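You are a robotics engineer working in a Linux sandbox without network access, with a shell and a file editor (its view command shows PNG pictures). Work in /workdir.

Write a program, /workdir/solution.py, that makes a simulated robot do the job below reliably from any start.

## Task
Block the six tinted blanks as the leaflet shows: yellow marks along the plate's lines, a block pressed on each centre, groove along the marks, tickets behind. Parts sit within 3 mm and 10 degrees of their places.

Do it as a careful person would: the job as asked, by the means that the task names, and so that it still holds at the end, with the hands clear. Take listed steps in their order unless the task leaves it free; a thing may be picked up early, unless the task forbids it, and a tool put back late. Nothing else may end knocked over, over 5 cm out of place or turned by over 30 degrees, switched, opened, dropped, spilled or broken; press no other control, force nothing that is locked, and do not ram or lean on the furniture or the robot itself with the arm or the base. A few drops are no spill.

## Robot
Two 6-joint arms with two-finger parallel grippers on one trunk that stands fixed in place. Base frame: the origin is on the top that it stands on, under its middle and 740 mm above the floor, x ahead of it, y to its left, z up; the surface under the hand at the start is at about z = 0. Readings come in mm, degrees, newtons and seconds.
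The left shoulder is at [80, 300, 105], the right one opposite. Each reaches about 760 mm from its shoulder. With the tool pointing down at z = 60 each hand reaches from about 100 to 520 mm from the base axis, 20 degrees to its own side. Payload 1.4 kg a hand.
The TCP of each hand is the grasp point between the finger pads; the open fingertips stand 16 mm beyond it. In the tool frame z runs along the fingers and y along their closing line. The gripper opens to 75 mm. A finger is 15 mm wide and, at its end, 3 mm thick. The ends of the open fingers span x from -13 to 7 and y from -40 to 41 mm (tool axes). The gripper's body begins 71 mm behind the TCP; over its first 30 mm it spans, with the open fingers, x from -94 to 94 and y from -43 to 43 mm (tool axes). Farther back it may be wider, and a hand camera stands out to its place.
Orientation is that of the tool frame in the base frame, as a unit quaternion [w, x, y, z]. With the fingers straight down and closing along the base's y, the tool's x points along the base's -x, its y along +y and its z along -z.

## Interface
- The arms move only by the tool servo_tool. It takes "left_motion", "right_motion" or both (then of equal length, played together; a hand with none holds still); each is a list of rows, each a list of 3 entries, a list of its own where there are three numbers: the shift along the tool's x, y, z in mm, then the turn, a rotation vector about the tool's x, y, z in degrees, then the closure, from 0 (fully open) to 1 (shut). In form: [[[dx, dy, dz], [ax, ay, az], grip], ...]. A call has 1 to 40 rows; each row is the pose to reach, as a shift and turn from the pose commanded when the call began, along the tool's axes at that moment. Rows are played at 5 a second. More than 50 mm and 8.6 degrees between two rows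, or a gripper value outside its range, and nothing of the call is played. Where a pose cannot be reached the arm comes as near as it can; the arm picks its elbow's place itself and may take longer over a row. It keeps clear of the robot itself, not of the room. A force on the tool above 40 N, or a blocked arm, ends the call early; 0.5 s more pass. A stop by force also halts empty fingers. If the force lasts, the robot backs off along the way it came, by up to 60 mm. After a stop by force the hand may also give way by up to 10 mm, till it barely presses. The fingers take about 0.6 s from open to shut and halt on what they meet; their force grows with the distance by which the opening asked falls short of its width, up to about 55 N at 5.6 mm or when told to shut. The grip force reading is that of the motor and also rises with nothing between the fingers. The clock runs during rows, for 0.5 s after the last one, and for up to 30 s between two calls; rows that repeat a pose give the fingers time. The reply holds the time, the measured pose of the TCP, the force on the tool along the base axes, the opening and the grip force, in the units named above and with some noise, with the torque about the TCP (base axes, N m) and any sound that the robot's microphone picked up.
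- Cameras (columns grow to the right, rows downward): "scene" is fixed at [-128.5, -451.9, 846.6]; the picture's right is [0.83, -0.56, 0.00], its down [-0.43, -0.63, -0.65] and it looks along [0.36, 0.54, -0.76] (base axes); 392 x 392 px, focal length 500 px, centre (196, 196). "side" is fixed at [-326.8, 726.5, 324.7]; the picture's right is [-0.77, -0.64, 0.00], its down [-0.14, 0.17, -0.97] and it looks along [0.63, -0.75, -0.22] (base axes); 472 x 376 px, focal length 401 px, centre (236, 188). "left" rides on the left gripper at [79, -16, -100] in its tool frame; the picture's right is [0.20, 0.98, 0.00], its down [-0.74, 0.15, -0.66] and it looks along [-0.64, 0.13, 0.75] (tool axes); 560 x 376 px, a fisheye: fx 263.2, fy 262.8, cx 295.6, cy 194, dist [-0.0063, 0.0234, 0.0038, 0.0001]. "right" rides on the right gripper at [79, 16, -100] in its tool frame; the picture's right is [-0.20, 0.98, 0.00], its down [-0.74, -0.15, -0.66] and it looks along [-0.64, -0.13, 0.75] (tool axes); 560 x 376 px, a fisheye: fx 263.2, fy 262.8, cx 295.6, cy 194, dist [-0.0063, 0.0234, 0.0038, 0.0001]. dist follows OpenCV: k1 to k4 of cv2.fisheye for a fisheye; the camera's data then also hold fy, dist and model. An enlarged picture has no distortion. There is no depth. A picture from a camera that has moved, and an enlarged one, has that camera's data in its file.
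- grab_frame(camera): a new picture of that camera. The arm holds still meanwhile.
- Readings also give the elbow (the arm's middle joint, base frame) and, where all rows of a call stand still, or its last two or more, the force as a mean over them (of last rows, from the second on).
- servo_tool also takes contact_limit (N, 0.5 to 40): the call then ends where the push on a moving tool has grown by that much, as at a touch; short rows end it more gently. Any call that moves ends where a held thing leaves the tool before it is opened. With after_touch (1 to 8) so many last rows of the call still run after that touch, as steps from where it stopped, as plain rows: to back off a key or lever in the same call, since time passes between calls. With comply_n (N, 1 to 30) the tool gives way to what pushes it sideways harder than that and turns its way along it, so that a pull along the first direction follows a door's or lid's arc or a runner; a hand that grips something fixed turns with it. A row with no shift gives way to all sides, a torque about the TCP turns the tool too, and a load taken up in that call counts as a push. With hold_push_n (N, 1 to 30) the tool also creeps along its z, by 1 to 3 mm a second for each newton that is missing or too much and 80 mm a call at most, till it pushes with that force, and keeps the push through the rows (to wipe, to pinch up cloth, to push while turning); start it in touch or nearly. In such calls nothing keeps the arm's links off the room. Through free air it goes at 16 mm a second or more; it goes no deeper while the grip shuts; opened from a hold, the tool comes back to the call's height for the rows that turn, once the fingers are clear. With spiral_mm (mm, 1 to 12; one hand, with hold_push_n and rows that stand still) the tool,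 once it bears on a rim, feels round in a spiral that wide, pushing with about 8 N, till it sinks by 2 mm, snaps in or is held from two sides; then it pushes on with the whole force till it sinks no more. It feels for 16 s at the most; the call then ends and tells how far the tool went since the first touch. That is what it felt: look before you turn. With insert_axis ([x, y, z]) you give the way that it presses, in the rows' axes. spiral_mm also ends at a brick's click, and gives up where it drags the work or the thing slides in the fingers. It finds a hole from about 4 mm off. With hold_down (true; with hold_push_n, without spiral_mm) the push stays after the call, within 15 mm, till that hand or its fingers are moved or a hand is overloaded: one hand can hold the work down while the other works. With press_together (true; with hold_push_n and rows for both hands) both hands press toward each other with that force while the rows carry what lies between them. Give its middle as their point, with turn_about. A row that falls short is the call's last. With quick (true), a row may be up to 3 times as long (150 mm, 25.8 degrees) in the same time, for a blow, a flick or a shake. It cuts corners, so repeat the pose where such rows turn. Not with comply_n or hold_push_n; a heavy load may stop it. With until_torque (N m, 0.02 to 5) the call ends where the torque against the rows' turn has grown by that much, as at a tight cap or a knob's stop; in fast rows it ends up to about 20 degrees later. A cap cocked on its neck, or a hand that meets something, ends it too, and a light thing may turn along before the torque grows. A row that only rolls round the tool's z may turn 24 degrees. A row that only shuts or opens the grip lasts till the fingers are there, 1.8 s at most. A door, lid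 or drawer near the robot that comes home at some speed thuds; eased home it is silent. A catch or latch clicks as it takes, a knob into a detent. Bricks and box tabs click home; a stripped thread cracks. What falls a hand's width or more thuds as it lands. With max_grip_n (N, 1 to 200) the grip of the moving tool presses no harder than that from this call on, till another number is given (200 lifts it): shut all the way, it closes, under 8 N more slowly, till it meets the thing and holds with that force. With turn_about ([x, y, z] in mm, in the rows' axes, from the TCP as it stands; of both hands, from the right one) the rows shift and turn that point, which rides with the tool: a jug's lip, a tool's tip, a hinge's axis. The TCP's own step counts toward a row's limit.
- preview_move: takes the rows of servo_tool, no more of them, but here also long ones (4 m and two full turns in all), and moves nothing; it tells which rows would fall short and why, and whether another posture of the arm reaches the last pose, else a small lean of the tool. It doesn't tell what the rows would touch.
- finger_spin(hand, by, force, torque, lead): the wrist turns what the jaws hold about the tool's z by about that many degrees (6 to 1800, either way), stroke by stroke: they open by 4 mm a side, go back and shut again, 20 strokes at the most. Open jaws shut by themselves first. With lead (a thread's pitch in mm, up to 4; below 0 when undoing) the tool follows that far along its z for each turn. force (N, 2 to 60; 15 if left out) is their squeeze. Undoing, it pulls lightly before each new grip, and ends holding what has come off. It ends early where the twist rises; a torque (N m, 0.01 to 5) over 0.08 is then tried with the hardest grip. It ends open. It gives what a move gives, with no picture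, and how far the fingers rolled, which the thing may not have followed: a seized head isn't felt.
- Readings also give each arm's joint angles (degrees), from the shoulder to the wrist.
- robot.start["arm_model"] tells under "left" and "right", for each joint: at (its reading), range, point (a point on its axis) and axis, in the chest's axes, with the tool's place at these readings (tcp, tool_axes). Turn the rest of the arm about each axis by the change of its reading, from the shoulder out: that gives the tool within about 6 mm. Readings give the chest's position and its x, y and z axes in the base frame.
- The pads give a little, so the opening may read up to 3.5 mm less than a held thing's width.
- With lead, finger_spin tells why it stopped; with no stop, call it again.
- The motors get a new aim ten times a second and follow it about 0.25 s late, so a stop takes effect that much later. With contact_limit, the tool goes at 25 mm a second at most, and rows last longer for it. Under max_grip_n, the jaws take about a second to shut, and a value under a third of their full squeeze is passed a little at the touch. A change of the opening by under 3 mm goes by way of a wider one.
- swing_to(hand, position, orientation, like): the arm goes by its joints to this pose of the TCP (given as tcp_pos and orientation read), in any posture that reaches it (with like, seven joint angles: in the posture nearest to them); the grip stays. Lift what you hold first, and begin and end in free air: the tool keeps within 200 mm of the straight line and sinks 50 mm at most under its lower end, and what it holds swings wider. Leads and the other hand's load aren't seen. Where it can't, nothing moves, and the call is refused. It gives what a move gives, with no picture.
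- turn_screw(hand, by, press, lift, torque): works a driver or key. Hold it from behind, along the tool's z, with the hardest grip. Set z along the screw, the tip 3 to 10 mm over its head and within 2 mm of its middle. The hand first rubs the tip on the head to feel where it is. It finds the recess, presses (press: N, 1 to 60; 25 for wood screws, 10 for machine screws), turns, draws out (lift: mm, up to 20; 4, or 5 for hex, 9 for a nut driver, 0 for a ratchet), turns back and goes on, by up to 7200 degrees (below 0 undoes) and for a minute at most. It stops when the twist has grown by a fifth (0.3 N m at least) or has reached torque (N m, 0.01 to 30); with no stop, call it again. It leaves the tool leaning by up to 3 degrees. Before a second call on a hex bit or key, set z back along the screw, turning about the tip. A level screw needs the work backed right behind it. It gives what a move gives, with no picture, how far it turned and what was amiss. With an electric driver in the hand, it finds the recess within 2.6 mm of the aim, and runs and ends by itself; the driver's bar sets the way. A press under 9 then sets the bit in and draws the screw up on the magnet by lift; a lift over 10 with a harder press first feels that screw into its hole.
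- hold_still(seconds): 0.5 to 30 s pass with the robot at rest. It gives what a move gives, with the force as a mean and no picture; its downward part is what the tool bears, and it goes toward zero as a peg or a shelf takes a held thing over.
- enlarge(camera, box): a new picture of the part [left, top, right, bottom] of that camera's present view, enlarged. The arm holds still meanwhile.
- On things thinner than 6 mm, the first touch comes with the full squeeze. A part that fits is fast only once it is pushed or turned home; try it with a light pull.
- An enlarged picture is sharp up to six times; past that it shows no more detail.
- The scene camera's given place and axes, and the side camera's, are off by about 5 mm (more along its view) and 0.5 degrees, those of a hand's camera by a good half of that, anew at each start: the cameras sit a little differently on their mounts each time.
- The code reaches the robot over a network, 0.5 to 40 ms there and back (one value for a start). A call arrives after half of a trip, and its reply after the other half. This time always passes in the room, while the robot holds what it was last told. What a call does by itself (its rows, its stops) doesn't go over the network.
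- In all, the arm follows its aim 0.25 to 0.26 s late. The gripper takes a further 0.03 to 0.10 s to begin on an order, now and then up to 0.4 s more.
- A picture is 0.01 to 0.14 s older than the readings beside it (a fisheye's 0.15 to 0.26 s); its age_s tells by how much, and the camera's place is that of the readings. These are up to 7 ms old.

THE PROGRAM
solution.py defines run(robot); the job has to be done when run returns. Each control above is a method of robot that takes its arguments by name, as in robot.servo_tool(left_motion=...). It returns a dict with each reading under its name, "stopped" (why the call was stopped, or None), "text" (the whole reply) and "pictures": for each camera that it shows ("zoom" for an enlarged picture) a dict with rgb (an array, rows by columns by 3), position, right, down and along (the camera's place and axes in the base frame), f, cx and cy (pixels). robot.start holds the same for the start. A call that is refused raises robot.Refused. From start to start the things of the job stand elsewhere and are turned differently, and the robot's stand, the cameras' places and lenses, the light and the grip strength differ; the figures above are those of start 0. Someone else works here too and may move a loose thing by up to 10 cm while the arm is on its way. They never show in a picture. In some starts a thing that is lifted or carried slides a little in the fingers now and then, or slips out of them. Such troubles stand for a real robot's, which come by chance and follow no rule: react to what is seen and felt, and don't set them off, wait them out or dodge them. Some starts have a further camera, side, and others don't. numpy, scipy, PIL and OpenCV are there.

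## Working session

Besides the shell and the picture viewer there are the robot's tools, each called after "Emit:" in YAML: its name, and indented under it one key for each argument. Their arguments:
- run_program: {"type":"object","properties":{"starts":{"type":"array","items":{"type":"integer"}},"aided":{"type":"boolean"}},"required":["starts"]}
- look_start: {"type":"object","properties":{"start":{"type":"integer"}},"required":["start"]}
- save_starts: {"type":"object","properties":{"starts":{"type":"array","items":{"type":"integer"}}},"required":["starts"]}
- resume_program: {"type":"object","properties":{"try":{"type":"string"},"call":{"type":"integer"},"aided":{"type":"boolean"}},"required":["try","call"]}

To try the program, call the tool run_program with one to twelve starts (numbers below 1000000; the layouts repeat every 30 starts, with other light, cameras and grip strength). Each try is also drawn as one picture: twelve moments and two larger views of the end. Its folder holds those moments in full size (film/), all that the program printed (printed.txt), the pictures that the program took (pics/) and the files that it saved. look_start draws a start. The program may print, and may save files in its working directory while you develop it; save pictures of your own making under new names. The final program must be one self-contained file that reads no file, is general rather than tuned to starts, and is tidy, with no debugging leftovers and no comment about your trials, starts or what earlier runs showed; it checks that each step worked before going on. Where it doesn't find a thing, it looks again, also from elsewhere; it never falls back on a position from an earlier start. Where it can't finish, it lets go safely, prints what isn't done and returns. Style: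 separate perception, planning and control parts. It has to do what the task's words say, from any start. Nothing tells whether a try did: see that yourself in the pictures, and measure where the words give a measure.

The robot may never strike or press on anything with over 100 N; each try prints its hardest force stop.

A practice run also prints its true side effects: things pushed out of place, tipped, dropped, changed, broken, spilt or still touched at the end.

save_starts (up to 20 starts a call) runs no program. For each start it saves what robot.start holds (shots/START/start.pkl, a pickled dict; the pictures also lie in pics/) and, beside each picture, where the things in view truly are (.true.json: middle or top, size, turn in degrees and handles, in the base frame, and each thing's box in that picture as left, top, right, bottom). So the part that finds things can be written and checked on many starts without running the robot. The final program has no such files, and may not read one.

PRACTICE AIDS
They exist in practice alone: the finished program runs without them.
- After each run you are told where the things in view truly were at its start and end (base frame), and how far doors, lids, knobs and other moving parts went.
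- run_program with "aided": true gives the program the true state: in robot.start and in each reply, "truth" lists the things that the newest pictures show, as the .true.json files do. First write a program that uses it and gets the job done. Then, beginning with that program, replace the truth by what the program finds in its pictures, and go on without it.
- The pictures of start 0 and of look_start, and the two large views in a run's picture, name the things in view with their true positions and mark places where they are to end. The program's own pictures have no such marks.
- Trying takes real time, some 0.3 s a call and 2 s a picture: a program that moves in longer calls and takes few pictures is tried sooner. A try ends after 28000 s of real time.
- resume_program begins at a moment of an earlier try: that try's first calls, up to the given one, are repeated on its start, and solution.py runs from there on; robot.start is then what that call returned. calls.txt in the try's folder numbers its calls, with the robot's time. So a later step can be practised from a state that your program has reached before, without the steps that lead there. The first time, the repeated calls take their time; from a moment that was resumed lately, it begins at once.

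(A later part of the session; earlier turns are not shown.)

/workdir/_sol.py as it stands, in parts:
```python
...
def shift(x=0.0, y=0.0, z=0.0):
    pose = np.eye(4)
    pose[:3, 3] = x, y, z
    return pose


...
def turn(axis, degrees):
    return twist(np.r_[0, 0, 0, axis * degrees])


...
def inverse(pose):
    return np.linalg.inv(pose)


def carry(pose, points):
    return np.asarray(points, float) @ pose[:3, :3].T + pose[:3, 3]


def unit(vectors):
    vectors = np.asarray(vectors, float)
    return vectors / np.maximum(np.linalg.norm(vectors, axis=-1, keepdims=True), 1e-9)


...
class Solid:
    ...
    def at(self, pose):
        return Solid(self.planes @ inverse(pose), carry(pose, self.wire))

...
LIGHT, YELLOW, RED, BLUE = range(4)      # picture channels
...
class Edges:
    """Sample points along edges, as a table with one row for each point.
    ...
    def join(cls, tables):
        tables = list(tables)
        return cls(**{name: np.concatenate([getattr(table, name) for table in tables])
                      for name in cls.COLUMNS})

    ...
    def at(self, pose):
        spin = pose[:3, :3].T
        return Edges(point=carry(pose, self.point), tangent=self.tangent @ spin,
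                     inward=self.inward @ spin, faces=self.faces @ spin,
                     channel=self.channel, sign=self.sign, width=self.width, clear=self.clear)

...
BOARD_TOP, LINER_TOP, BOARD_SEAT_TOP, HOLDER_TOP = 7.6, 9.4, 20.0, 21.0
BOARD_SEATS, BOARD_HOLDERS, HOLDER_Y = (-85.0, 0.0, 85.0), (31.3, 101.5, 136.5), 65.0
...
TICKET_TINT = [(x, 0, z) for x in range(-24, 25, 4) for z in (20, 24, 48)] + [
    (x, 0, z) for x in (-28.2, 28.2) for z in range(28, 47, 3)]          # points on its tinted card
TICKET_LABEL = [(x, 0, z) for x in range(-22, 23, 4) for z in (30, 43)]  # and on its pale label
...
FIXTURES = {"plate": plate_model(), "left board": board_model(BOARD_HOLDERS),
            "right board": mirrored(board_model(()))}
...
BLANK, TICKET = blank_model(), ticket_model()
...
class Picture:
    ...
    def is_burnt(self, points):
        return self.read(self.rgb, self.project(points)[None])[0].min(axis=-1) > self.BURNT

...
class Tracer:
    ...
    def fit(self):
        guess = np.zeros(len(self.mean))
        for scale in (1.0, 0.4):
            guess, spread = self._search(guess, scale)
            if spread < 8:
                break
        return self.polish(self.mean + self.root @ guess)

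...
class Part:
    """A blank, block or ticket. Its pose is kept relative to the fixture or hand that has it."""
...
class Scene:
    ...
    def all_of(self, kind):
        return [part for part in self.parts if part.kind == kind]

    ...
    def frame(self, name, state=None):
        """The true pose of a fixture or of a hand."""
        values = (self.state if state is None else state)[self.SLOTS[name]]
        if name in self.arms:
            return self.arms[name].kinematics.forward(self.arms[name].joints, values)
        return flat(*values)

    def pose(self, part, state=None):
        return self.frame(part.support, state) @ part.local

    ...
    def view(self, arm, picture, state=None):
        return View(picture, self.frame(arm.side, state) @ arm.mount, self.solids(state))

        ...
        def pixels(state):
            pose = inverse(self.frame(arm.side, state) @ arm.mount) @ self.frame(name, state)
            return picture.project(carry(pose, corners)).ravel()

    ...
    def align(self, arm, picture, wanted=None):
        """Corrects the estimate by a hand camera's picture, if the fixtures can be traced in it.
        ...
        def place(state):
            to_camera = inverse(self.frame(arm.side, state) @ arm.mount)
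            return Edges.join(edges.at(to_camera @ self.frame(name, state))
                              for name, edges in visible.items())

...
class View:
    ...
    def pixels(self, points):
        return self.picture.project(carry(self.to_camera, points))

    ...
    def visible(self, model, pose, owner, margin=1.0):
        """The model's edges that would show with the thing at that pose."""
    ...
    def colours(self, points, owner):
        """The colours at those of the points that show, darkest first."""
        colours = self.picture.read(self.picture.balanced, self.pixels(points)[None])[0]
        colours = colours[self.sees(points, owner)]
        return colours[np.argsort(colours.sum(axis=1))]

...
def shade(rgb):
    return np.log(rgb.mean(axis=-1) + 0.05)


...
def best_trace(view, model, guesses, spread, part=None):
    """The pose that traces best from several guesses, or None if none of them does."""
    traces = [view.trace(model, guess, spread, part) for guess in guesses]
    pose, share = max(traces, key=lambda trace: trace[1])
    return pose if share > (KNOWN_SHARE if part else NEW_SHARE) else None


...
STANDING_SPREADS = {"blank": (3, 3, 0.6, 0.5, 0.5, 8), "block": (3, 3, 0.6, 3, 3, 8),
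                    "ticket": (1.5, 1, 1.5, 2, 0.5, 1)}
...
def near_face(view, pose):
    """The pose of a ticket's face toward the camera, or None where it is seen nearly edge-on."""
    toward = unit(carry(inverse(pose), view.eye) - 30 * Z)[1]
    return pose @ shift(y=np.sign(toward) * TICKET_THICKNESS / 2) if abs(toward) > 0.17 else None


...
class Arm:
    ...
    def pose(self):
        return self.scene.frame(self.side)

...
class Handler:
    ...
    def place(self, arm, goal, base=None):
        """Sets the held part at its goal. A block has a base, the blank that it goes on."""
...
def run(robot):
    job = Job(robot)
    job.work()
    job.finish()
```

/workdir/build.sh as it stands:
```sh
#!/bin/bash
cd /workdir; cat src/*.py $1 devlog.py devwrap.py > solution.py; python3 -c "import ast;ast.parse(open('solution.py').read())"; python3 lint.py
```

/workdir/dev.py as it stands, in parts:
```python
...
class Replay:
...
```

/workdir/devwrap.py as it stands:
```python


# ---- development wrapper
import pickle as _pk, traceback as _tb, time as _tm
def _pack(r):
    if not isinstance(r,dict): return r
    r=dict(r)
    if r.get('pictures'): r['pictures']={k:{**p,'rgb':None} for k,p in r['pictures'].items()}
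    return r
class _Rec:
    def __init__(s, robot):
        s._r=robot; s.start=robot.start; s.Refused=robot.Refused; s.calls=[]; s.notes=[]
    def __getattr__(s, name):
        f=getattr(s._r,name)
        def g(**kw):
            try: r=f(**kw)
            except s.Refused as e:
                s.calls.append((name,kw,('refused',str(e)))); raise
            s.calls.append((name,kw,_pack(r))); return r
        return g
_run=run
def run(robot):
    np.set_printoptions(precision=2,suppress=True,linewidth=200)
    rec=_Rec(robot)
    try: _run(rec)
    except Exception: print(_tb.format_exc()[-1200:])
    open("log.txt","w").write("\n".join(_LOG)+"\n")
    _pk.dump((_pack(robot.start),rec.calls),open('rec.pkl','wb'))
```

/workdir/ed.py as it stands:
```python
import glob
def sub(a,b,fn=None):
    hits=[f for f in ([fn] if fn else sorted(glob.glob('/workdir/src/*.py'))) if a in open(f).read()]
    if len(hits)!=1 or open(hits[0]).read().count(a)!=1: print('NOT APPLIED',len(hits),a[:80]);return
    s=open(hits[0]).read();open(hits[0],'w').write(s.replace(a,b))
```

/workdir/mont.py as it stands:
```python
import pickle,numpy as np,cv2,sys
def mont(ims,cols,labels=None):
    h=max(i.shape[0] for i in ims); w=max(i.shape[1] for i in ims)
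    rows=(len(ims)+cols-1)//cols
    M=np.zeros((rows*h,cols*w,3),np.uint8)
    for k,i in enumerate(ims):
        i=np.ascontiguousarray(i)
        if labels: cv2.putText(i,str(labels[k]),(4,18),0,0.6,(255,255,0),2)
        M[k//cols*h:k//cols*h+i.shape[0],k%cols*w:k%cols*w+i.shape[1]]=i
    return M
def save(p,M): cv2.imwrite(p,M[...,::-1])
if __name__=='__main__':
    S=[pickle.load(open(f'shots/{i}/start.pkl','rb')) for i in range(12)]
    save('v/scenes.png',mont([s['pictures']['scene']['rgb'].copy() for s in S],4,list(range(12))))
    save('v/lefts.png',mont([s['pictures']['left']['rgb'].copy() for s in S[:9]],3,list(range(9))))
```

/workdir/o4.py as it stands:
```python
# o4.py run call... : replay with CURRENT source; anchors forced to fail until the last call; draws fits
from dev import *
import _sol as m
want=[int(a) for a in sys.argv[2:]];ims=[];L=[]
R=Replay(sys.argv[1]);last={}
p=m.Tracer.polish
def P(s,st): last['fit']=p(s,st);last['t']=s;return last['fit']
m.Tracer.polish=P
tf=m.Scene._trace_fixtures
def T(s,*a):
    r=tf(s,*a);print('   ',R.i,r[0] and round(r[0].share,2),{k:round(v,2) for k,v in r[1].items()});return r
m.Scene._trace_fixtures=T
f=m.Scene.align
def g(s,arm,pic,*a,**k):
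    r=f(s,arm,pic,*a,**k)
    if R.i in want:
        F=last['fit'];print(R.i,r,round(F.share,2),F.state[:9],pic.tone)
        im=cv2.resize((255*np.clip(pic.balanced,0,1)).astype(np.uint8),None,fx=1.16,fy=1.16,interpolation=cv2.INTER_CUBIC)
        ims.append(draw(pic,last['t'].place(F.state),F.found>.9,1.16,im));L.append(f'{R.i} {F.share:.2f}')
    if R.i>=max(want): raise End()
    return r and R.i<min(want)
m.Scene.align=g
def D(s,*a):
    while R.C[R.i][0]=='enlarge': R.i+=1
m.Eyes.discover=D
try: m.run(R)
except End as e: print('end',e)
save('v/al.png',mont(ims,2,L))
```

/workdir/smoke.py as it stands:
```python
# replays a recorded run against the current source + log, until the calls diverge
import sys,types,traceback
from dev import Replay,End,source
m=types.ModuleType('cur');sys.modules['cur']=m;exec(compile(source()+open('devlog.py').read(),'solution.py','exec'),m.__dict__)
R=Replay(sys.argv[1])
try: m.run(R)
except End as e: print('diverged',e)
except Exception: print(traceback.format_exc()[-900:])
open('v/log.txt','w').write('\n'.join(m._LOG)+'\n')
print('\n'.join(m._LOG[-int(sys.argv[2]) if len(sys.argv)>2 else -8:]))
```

View /workdir/v/al.png

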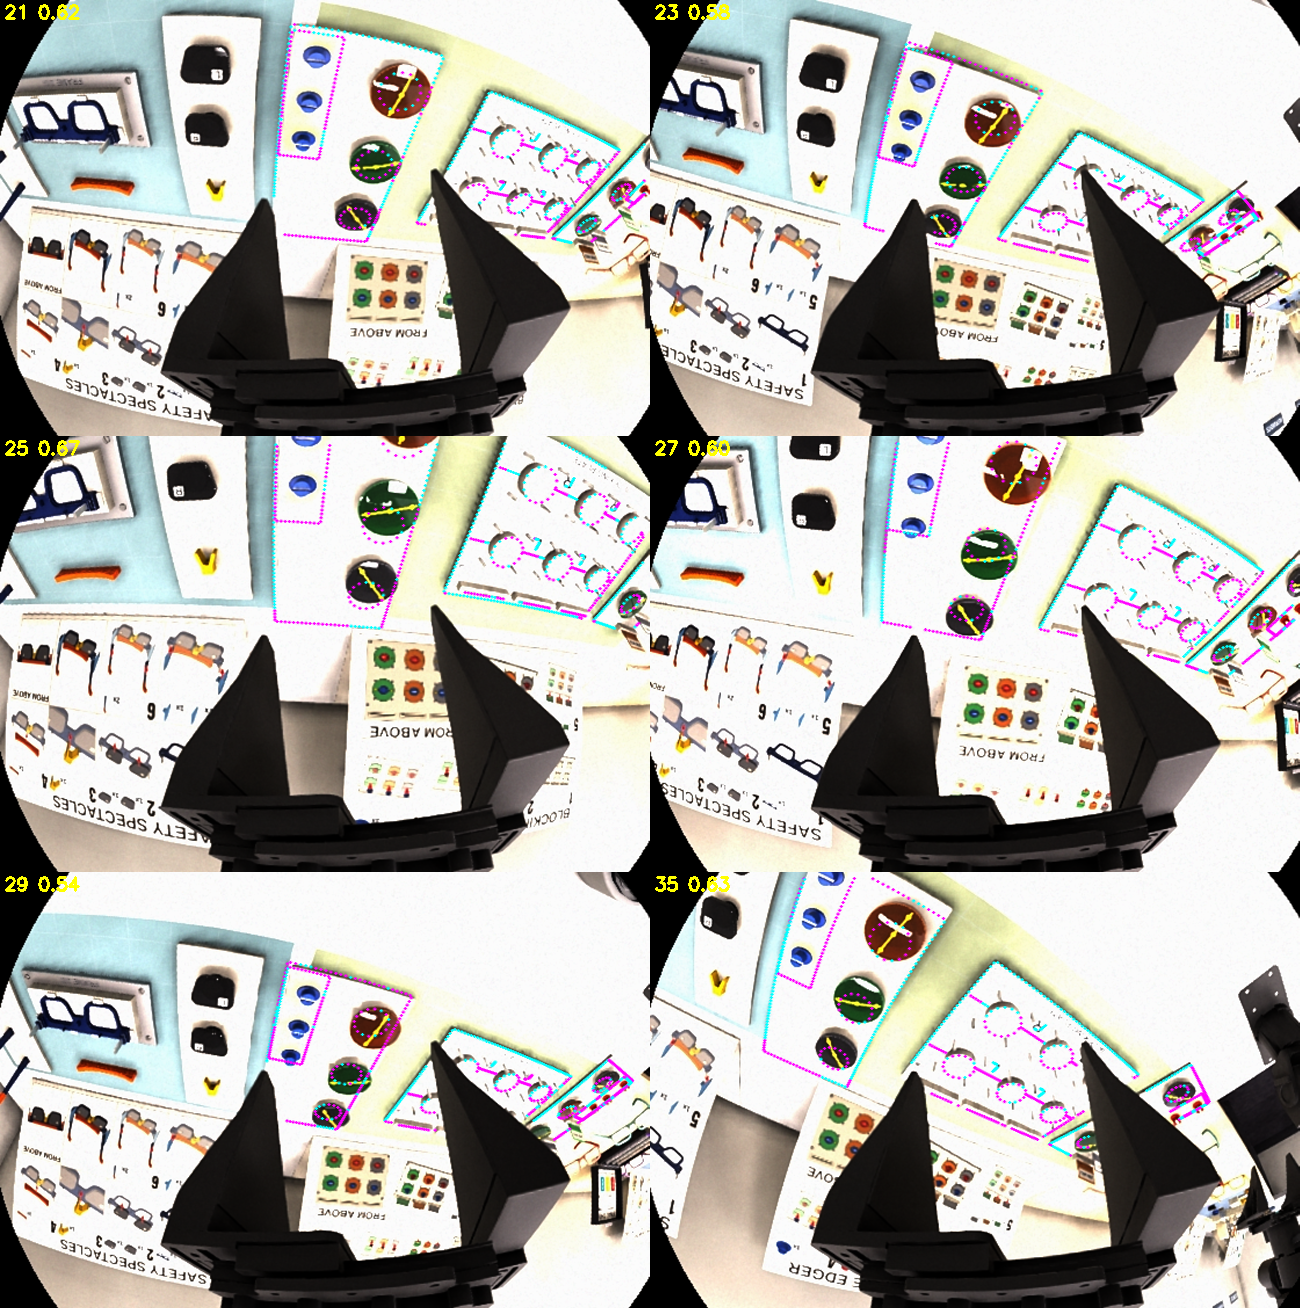

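```bash
cd /workdir && python3 - <<'E'
from ed import sub
sub('''        self.balanced = (self.rgb / white) ** gamma
''','''        self.balanced, self.overexposed = (self.rgb / white) ** gamma, gamma > 1.25
''')
sub('''        self.fixtures = [other for other in self.fixtures if other != name] + [name]
        self.state[slot] = place
''','''        presumed = [Part("blank", None, BLANK, name, shift(x, 0, BOARD_SEAT_TOP))
                    for x in BOARD_SEATS if name != "plate" and name not in self.fixtures]
        self.fixtures = [other for other in self.fixtures if other != name] + [name]
        self.parts += presumed
        self.state[slot] = place
''')
sub('''        if self.align(arm, picture, name):
            return True
        self.state, self.covariance, self.fixtures = before
        return False
''','''        traced = self.align(arm, picture, name)
        self.parts = [part for part in self.parts if part not in presumed]
        if not traced:
            self.state, self.covariance, self.fixtures = before
        return traced
''')
sub('''            visible = {name: view.visible(FIXTURES[name], self.frame(name, state), name, margin=2)
                       for name in self.fixtures}
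''','''            visible = {name: self._landmarks(view, name, state) for name in self.fixtures}
''')
sub('''        fit.found = np.maximum(fit.found, 0.4 * picture.is_burnt(place(state).point))      # the benefit of the doubt
''','''        fit.found = np.maximum(fit.found, 0.4 * picture.is_burnt(place(state).point))     # these cannot show
''')
sub('''    def _trace_fixtures(self, arm, picture):''','''    def _landmarks(self, view, name, state):
        """A fixture's edges in view. Overexposed, a board shows little, so the parts on it help out."""
        tables = [view.visible(FIXTURES[name], self.frame(name, state), name, margin=2)]
        if view.picture.overexposed and name != "plate":
            for part in self.all_of("blank") + self.all_of("block"):
                if part.support == name:
                    edges = view.visible(part.model, self.pose(part, state), part, margin=2)
                    tables.append(edges[edges.channel != YELLOW][::1 if part.kind == "blank" else 4].at(part.local))
        return Edges.join(tables)

    def _trace_fixtures(self, arm, picture):''')
E
timeout 550 python3 o4.py 025_start109 21 23 25 27 29 35
```

```text
    5 0.83 {'plate': np.float64(0.83)}
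    7 0.82 {'plate': np.float64(0.79), 'left board': np.float64(0.85)}
    8 0.77 {'plate': np.float64(0.81), 'left board': np.float64(0.72)}
    21 0.69 {'plate': np.float64(0.68), 'left board': np.float64(0.62), 'right board': np.float64(0.73)}
21 True 0.69 [ 353.17   84.71    0.02  325.99  282.51   -4.17  374.82 -130.69    0.66] (array([256., 256., 256.], dtype=float32), 2.025455927051672)
    23 0.64 {'plate': np.float64(0.69), 'left board': np.float64(0.54), 'right board': np.float64(0.66)}
    23 0.65 {'plate': np.float64(0.69), 'left board': np.float64(0.57), 'right board': np.float64(0.67)}
23 True 0.65 [ 350.4    85.97    0.32  331.6   283.41   -3.48  372.89 -129.51    1.25] (array([256., 256., 256.], dtype=float32), 2.158244680851064)
    25 0.71 {'plate': np.float64(0.71), 'left board': np.float64(0.76), 'right board': np.float64(0.71)}
25 True 0.71 [ 352.94   84.12   -0.01  325.91  281.91   -4.22  374.35 -131.14    0.83] (array([256., 256., 256.], dtype=float32), 2.1151215805471124)
    27 0.62 {'plate': np.float64(0.68), 'left board': np.float64(0.56), 'right board': np.float64(0.59)}
    27 0.61 {'plate': np.float64(0.66), 'left board': np.float64(0.56), 'right board': np.float64(0.58)}
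27 True 0.61 [ 352.25   85.64    0.02  327.31  281.97   -3.97  373.42 -130.79    0.03] (array([256., 256., 256.], dtype=float32), 2.4219224924012157)
    29 0.65 {'plate': np.float64(0.68), 'left board': np.float64(0.53), 'right board': np.float64(0.71)}
    29 0.66 {'plate': np.float64(0.69), 'left board': np.float64(0.55), 'right board': np.float64(0.71)}
29 True 0.66 [ 350.01   85.48    0.47  330.81  281.6    -3.83  373.82 -129.25    1.12] (array([256., 256., 256.], dtype=float32), 2.2401215805471124)
    31 0.51 {'plate': np.float64(0.62), 'left board': np.float64(0.54), 'right board': np.float64(0.42)}
    31 0.53 {'plate': np.float64(0.59), 'left board': np.float64(0.63), 'right board': np.float64(0.46)}
    33 0.62 {'plate': np.float64(0.67), 'left board': np.float64(0.5), 'right board': np.float64(0.64)}
    33 0.63 {'plate': np.float64(0.67), 'left board': np.float64(0.56), 'right board': np.float64(0.64)}
    35 0.66 {'plate': np.float64(0.67), 'left board': np.float64(0.51), 'right board': np.float64(0.7)}
    35 0.63 {'plate': np.float64(0.57), 'left board': np.float64(0.52), 'right board': np.float64(0.73)}
35 True 0.63 [ 351.42   87.49   -0.6   327.78  296.8    -4.25  369.94 -128.45    0.63] (array([256., 256., 256.], dtype=float32), 2.1572948328267474)
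end 
```

View /workdir/v/al.png

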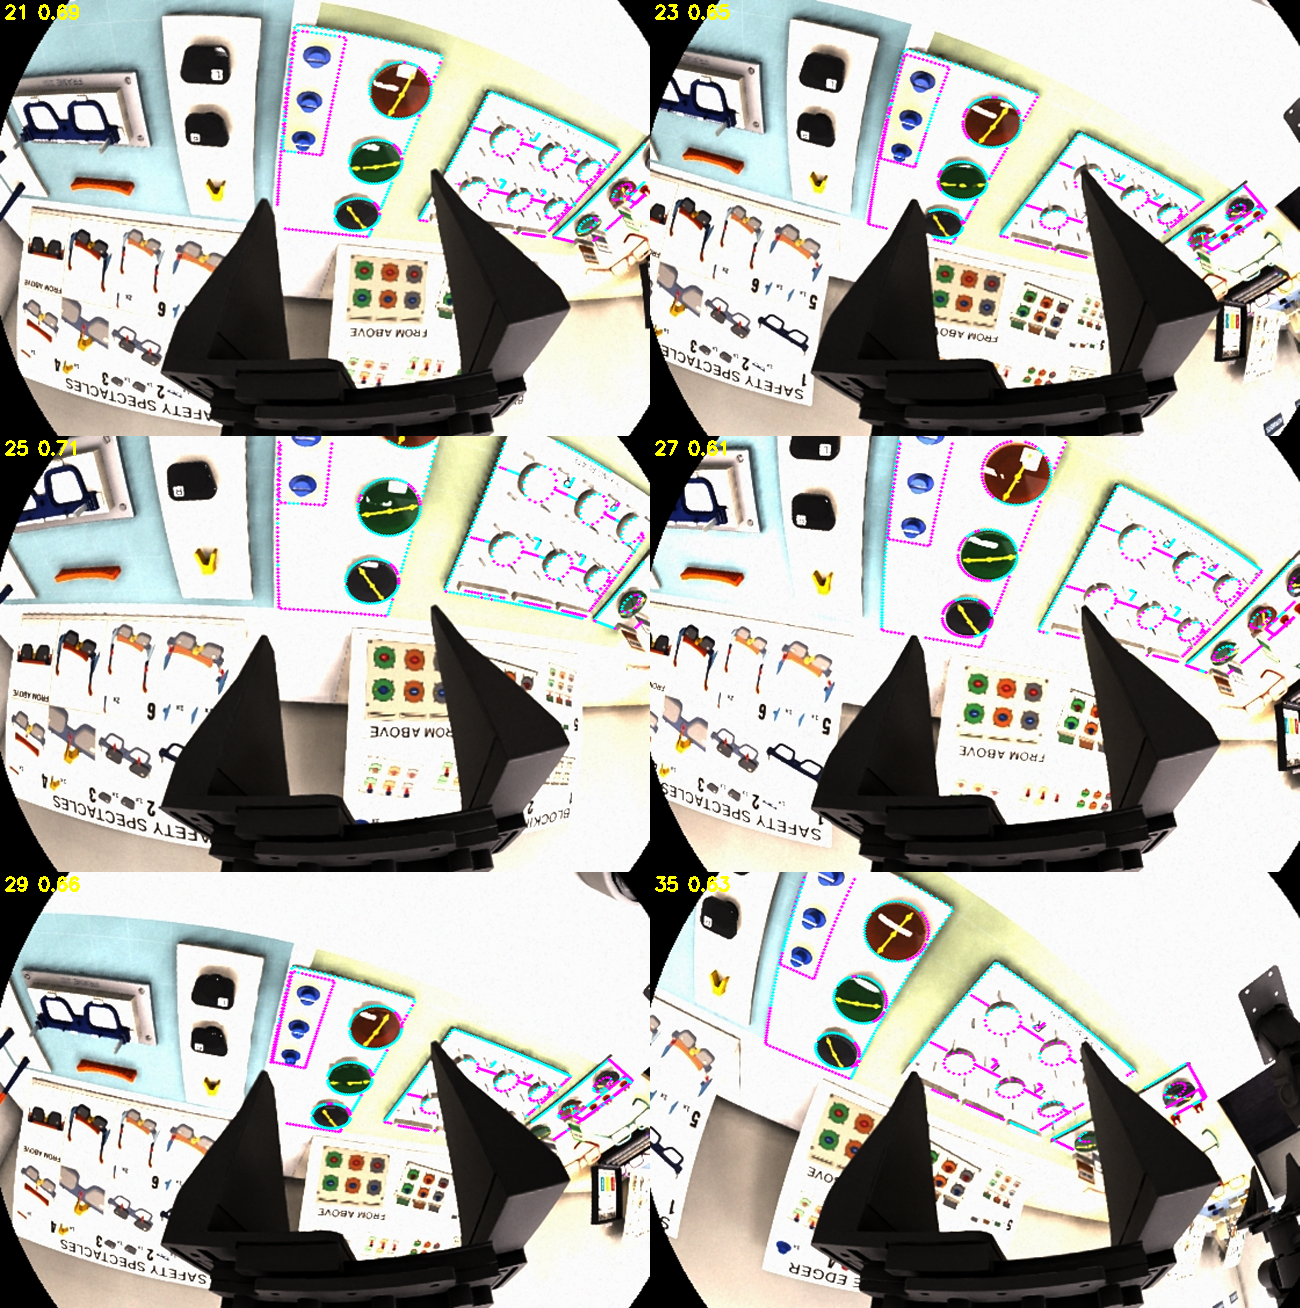

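```bash
cd /workdir && ./build.sh && for r in 025_start112 025_start113 025_start110 024_start107; do echo == $r; timeout 140 python3 smoke.py $r 60 | grep -E "id|anchor|diverged|Error" | cut -c1-70 > v/a.txt; grep -E "^ +id|anchor" runs/$r/log.txt | head -24| cut -c1-60 > v/b.txt; paste v/b.txt <(grep -v diverged v/a.txt) | awk -F'\t' '{printf "%-58s %s\n",$1,$2}'; done
```

```text
unused globals [] unused methods []
== 025_start112
anchor #5 plate True al 0.83 [355 55 0] [352.3 77.2 -1.4]  anchor #5 plate True al 0.83 [355 55 0] [352.3 77.2 -1.4]
anchor #7 left board True al 0.76 [376 272 0] [376.2 271.1 1 anchor #7 left board True al 0.82 [376 272 0] [376.2 271.1 1.7]
  id #9 blank [291 268 20] grey -0.07 0.97                   id #9 blank [291 268 20] grey -0.07 0.97
  id #10 blank [373 268 20] brown 0.24 0.99                  id #10 blank [373 268 20] brown 0.24 0.99
  id #11 blank [458 271 20] green -0.44 1.00                 id #11 blank [458 271 20] green -0.44 1.00
  id #12 block [274 344 9] red 0.00 1.00                     id #12 block [274 344 9] red 0.00 0.96
  id #13 block [319 346 9] red 0.00 1.00                     id #13 block [319 346 9] red 0.00 1.00
  id #14 block [365 364 9] red 0.00 0.99                     id #14 block [365 364 9] red 0.00 0.94
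  id #15 ticket [406 337 8] green -0.52 0.98                 id #15 ticket [406 337 8] green -0.52 0.98
  id #16 ticket [476 339 8] grey -0.06 0.98                  id #16 ticket [476 339 8] grey -0.06 0.98
  id #17 ticket [511 340 8] brown 0.28 1.00                  id #17 ticket [511 340 8] brown 0.28 1.00
  id #18 ticket [453 161 10] NO 0.28                         id #18 ticket [453 161 10] NO 0.27
anchor #22 right board True al 0.73 [273 -104 6] [272.4 -120 anchor #22 right board True al 0.81 [273 -104 6] [272.4 -120.4 8.3]
  id #24 blank [186 -137 20] brown 0.32 1.00                 id #24 blank [186 -137 20] brown 0.32 1.00
  id #25 blank [271 -123 20] green -0.41 1.00                id #25 blank [271 -123 20] green -0.41 1.00
  id #26 blank [299 -313 0] NO 0.00                          id #26 blank [299 -314 0] NO 0.00
  id #27 blank [353 -113 20] grey -0.01 0.99                 id #27 blank [353 -113 20] grey -0.01 0.99
  id #28 blank [376 -317 0] NO 0.00                          id #28 blank [376 -317 0] NO 0.00
  id #29 block [182 -212 9] blue 0.00 0.91                   id #29 block [182 -212 9] blue 0.00 0.96
  id #30 block [227 -204 9] blue 0.00 0.97                   id #30 block [227 -204 9] blue 0.00 0.98
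  id #31 block [281 -199 9] blue 0.00 1.00                   id #31 block [281 -199 9] blue 0.00 0.96
  id #423 blank [610 -26 0] NO 0.00                        
  id #424 blank [637 95 0] NO 0.00                         
  id #425 block [622 -20 0] NO 0.00                        
== 025_start113
anchor #5 plate True al 0.85 [307 150 -3] [303.4 138.0 -0.5] anchor #5 plate True al 0.85 [307 150 -3] [303.4 138.0 -0.5]
anchor #7 left board True al 0.81 [294 326 -6] [298.6 323.5  anchor #7 left board True al 0.87 [294 326 -6] [298.6 323.5 -4.7]
  id #9 blank [214 332 20] grey -0.02 0.99                   id #9 blank [214 332 20] grey -0.02 0.99
  id #10 blank [299 325 20] brown 0.38 1.00                  id #10 blank [299 325 20] brown 0.38 1.00
  id #11 blank [356 392 8] NO 0.13                           id #11 blank [356 392 8] NO 0.13
  id #12 blank [377 315 20] green -0.41 1.00                 id #12 blank [377 315 20] green -0.41 1.00
  id #13 block [204 407 9] red 0.00 0.94                     id #13 block [204 407 9] red 0.00 0.97
  id #14 block [249 404 9] red 0.00 0.99                     id #14 block [249 404 9] red 0.00 0.99
  id #15 block [293 400 9] red 0.00 0.99                     id #15 block [293 400 9] red 0.00 0.99
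  id #16 ticket [335 386 8] green -0.46 0.99                 id #16 ticket [335 386 8] green -0.46 0.97
  id #17 ticket [405 380 8] grey -0.02 1.00                  id #17 ticket [405 380 8] grey -0.02 1.00
  id #18 ticket [440 377 8] brown 0.33 1.00                  id #18 ticket [440 377 8] brown 0.33 1.00
anchor #22 right board True al 0.73 [222 -73 0] [228.0 -55.3 anchor #22 right board True al 0.81 [222 -73 0] [226.7 -53.9 3.9]
  id #24 blank [143 -59 20] brown 0.42 1.00                  id #24 blank [142 -58 20] brown 0.41 1.00
  id #25 blank [225 -59 20] green -0.47 1.00                 id #25 blank [224 -58 20] green -0.47 1.00
  id #26 blank [247 -261 0] NO 0.06                          id #26 blank [246 -259 0] NO 0.00
  id #27 blank [325 -261 0] NO 0.08                          id #27 blank [324 -259 0] NO 0.08
  id #28 blank [307 -56 20] grey -0.01 1.00                  id #28 blank [305 -55 20] grey -0.01 1.00
  id #29 block [133 -140 9] blue 0.00 0.97                   id #29 block [132 -139 9] blue 0.00 0.92
  id #30 block [178 -136 9] blue 0.00 0.82                   id #30 block [177 -135 9] blue 0.00 0.92
  id #31 block [223 -133 9] blue 0.00 0.94                   id #31 block [222 -132 9] blue 0.00 0.94
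== 025_start110
anchor #5 plate True al 0.89 [305 60 0] [301.7 78.7 -2.0]  anchor #5 plate True al 0.89 [305 60 0] [301.7 78.7 -2.0]
anchor #7 left board True al 0.88 [329 265 -6] [327.6 266.6  anchor #7 left board True al 0.94 [329 265 -6] [327.6 266.6 -4.4]
  id #9 blank [243 272 20] grey -0.05 0.97                   id #9 blank [243 272 20] grey -0.05 0.97
  id #10 blank [328 265 20] brown 0.37 1.00                  id #10 blank [328 265 20] brown 0.37 1.00
  id #11 blank [382 330 8] NO 0.18                           id #11 blank [382 330 8] NO 0.19
  id #12 blank [410 258 20] green -0.46 0.99                 id #12 blank [410 258 20] green -0.46 0.99
  id #13 block [233 350 9] red 0.00 0.99                     id #13 block [233 350 9] red 0.00 0.92
  id #14 block [278 347 9] red 0.00 1.00                     id #14 block [278 347 9] red 0.00 0.99
  id #15 block [323 343 9] red 0.00 1.00                     id #15 block [323 343 9] red 0.00 0.99
  id #16 ticket [364 329 8] green -0.49 0.93                 id #16 ticket [364 329 8] green -0.49 0.94
  id #17 ticket [434 324 8] grey -0.04 1.00                  id #17 ticket [434 324 8] grey -0.04 1.00
  id #18 ticket [469 321 8] brown 0.30 1.00                  id #18 ticket [469 321 8] brown 0.30 1.00
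anchor #22 right board True al 0.79 [282 -110 -12] [283.1 -1 anchor #22 right board True al 0.87 [282 -110 -12] [283.1 -120.0 -9.0]
  id #24 blank [201 -105 20] brown 0.37 1.00                 id #24 blank [200 -105 20] brown 0.37 1.00
  id #25 blank [248 -308 0] NO 0.00                          id #25 blank [248 -308 0] NO 0.00
  id #26 blank [282 -122 20] green -0.50 1.00                id #26 blank [282 -122 20] green -0.50 1.00
  id #27 blank [322 -312 0] NO 0.00                          id #27 blank [322 -312 0] NO 0.00
  id #28 blank [364 -136 20] grey -0.01 1.00                 id #28 blank [364 -136 20] grey -0.01 1.00
  id #29 block [171 -181 9] blue 0.00 1.00                   id #29 block [171 -181 9] blue 0.00 0.92
  id #30 block [218 -177 9] blue 0.00 0.96                   id #30 block [218 -177 9] blue 0.00 0.95
  id #31 block [261 -195 9] blue 0.00 0.99                   id #31 block [261 -195 9] blue 0.00 0.97
== 024_start107
anchor #5 plate True al 0.86 [360 392 3] [344.6 391.4 2.8] anchor #5 plate True al 0.86 [360 392 3] [352.1 390.1 2.8]
anchor #7 left board True al 0.79 [233 579 3] [232.8 574.6 1 anchor #7 left board True al 0.88 [240 579 3] [241.1 571.6 0.3]
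  id #9 blank [150 573 20] grey -0.02 0.96                   id #9 blank [155 570 20] grey -0.02 0.98
  id #10 blank [169 736 0] NO 0.00                           id #10 blank [178 733 0] NO 0.00
  id #11 blank [235 576 20] brown 0.38 0.98                  id #11 blank [240 573 20] brown 0.38 0.99
  id #12 blank [317 576 20] green -0.46 0.98                 id #12 blank [325 573 20] green -0.46 0.99
  id #13 block [131 648 9] red 0.00 1.00                     id #13 block [140 646 9] red 0.00 0.99
  id #14 block [176 649 9] red 0.00 1.00                     id #14 block [185 646 9] red 0.00 1.00
  id #15 block [221 649 9] red 0.00 1.00                     id #15 block [231 646 9] red 0.00 1.00
  id #16 block [222 584 25] NO 0.33                          id #16 ticket [272 637 8] NO 1.00
  id #17 ticket [263 640 8] green -0.43 0.98                 id #17 ticket [342 637 8] NO 1.00
  id #18 ticket [333 642 8] grey -0.02 0.95                
anchor #22 right board True al 0.60 [304 219 3] [293.6 194.7 
  id #24 blank [208 189 20] brown 0.34 0.97                
  id #25 blank [290 189 20] green -0.42 0.99               
  id #26 blank [372 -8 0] NO 0.00                          
  id #27 blank [375 193 20] grey -0.01 0.99                
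  id #28 block [193 175 25] NO 0.25                        
  id #29 block [199 196 28] NO 0.38                        
  id #30 block [199 199 25] NO 0.36                        
  id #31 block [204 224 0] NO 0.00                         
  id #32 block [198 111 9] blue 0.00 0.99                  
  id #33 block [243 114 9] blue 0.00 0.86                  
  id #34 block [287 115 9] blue 0.00 0.94                  
```

```bash
cd /workdir && cat mc.py | head -50; timeout 560 python3 mc.py 1 x | tail -12
```

```text
from dev import *
import sys,_sol
pl=pickle.load(open('plates.pkl','rb'));pl[15]=(365,75,0)
rng=np.random.default_rng(1);bad={'blank':0,'block':0,'ticket':0};N=0;worst=[]
for i in range(30):
    S=start(i)
    class R: start=S
    T=truth(i)
    for rep in range(int(sys.argv[1])):
        j=Job(R);sc=j.scene;sc.state=rng.multivariate_normal(np.zeros(31),sc.covariance);d=np.r_[rng.normal(size=2)*10,0]
        sc.state[:3]=np.r_[pl[i][:2],0]+d;N+=1
        def cost(kind,src,place):
            poses,c=grips(kind);goal=sc.frame('plate')@place.local;best=np.inf
            for arm,a in itertools.product(j.arms,HANDLING[kind].sways):
                poses=shift(z=13)@turn(X,a)@shift(z=-13)@grips(kind)[0]
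                p=c+abs(a)+reach_costs(arm,src@poses);u=np.isfinite(p)
                if u.any():
                    for f in [np.eye(4)]+[turn(Z,180)]*(kind!='ticket'): best=min(best,(p[u]+reach_costs(arm,goal@f@poses[u],HANDLING[kind].bend)).min())
                if best<3: break
            return best
        G=lambda n,z:[flat(*(np.array(t['centre'][:2])+d[:2]),t.get('turn',t.get('turn_deg',t.get('yaw',0))),z) for t in T if t['name']==n]
        C=np.array([[cost('ticket',s,p) for p in j.steps[3]] for s in G('job ticket',7.6)])
        f=(~np.isfinite(C)).sum()/3;bad['ticket']+=f
        o=[round(f,1),C.max().round(1)]
        if len(sys.argv)>2:
            B=G('edging block',9.4)
            for side,step in((1,1),(-1,2)):
                C=np.array([[cost('block',s,p) for p in j.steps[step]] for s in B if (s[1,3]>pl[i][1])==(side>0)]);C=np.minimum(C,1e3);m=C[linear_sum_assignment(C**2)].max();bad['block']+=m>=1e3;o.append(m.round(1))
            B=G('tinted blank',20);C=np.array([[cost('blank',s,p) for p in j.steps[0]] for s in B]);sd=np.array([s[1,3]>pl[i][1] for s in B])
            m=np.array([min(max(a[c],b[c+3]),max(a[c+3],b[c])) for a in C[sd] for b in C[~sd] for c in range(3)]);bad['blank']+=(~np.isfinite(m)).sum()/9;o+=[(~np.isfinite(m)).sum(),m.max().round(1)]
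        if not np.isfinite(o).all() or max(o)>100: print(i,[float(x) for x in o],sc.state[[12,23]].round(1))
print(N,bad)
30 {'blank': np.float64(0.0), 'block': np.int64(0), 'ticket': np.float64(0.0)}
```

```bash
cd /workdir && cat > o5.py <<'E'
from dev import *
import _sol as m
R=Replay(sys.argv[1]);ims=[];L=[]
f=m.trace_ticket
def T(view,stand,part=None):
    r=f(view,stand,part)
    pose=best_trace(view,TICKET,[stand@turn(X,l) for l in (0,-3.5,3.5)],STANDING_SPREADS['ticket'],part)
    im=(255*np.clip(view.picture.balanced,0,1)**.7).astype(np.uint8).copy()
    if pose is not None:
        face=near_face(view,pose);print(R.i,r[1],unit(carry(inverse(pose),view.eye)-30*Z),unit(carry(inverse(stand),view.eye)-30*Z))
        if face is not None:
            c,l=(view.colours(carry(face,p),part) for p in (TICKET_TINT,TICKET_LABEL));print(len(c),len(l),shade(c)[::6],shade(l)[::3])
            for P,col in ((TICKET_TINT,(255,0,0)),(TICKET_LABEL,(0,0,255))):
                for p in view.pixels(carry(face,P)): cv2.circle(im,tuple(int(v) for v in p),2,col,-1)
    ims.append(cv2.resize(im,(500,500)));L.append(str(R.i))
    return r
m.trace_ticket=T
try: m.run(R)
except End as e: print(e)
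save('v/o1.png',mont(ims[:3],3,L[:3]))
E
python3 o5.py 024_start107
```

```text
16 None [ 0.58 -0.31  0.76] [ 0.58 -0.27  0.77]
18 4 [-0.82 -0.79 -0.76] [-0.13 -0.06]
17 None [ 0.53 -0.49  0.69] [ 0.53 -0.45  0.71]
25 9 [-0.75 -0.73 -0.71 -0.68 -0.63] [-0.14 -0.11 -0.1 ]
(17, 'servo_tool')
```

View /workdir/v/o1.png

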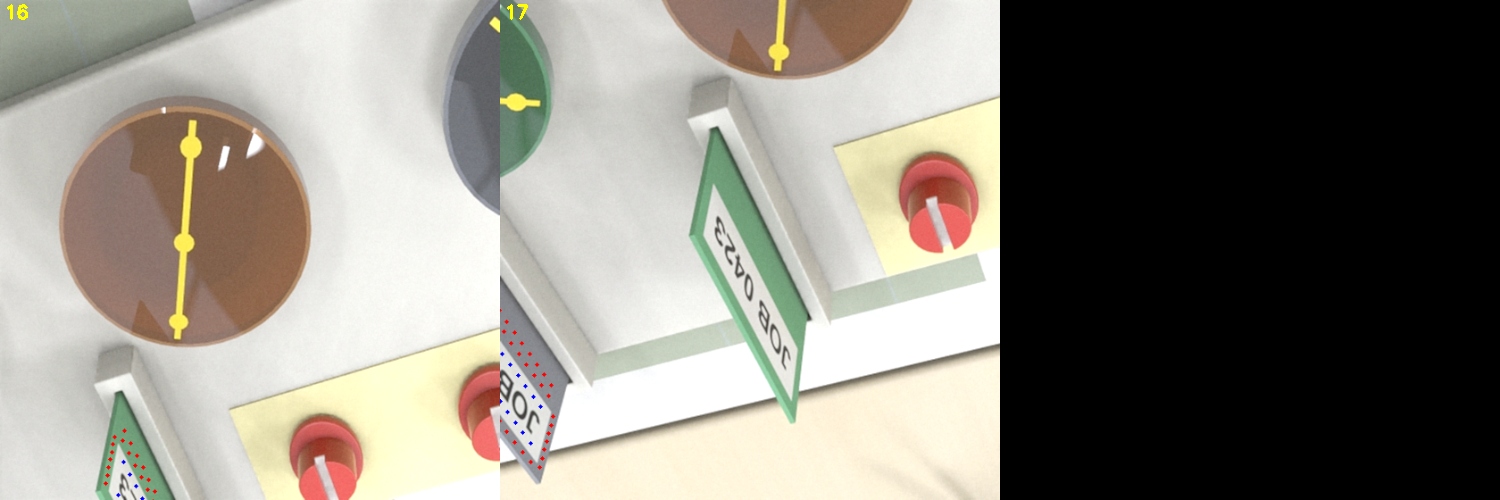

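```bash
cd /workdir && ./build.sh && cp -r src src_031
```

```text
unused globals [] unused methods []
```

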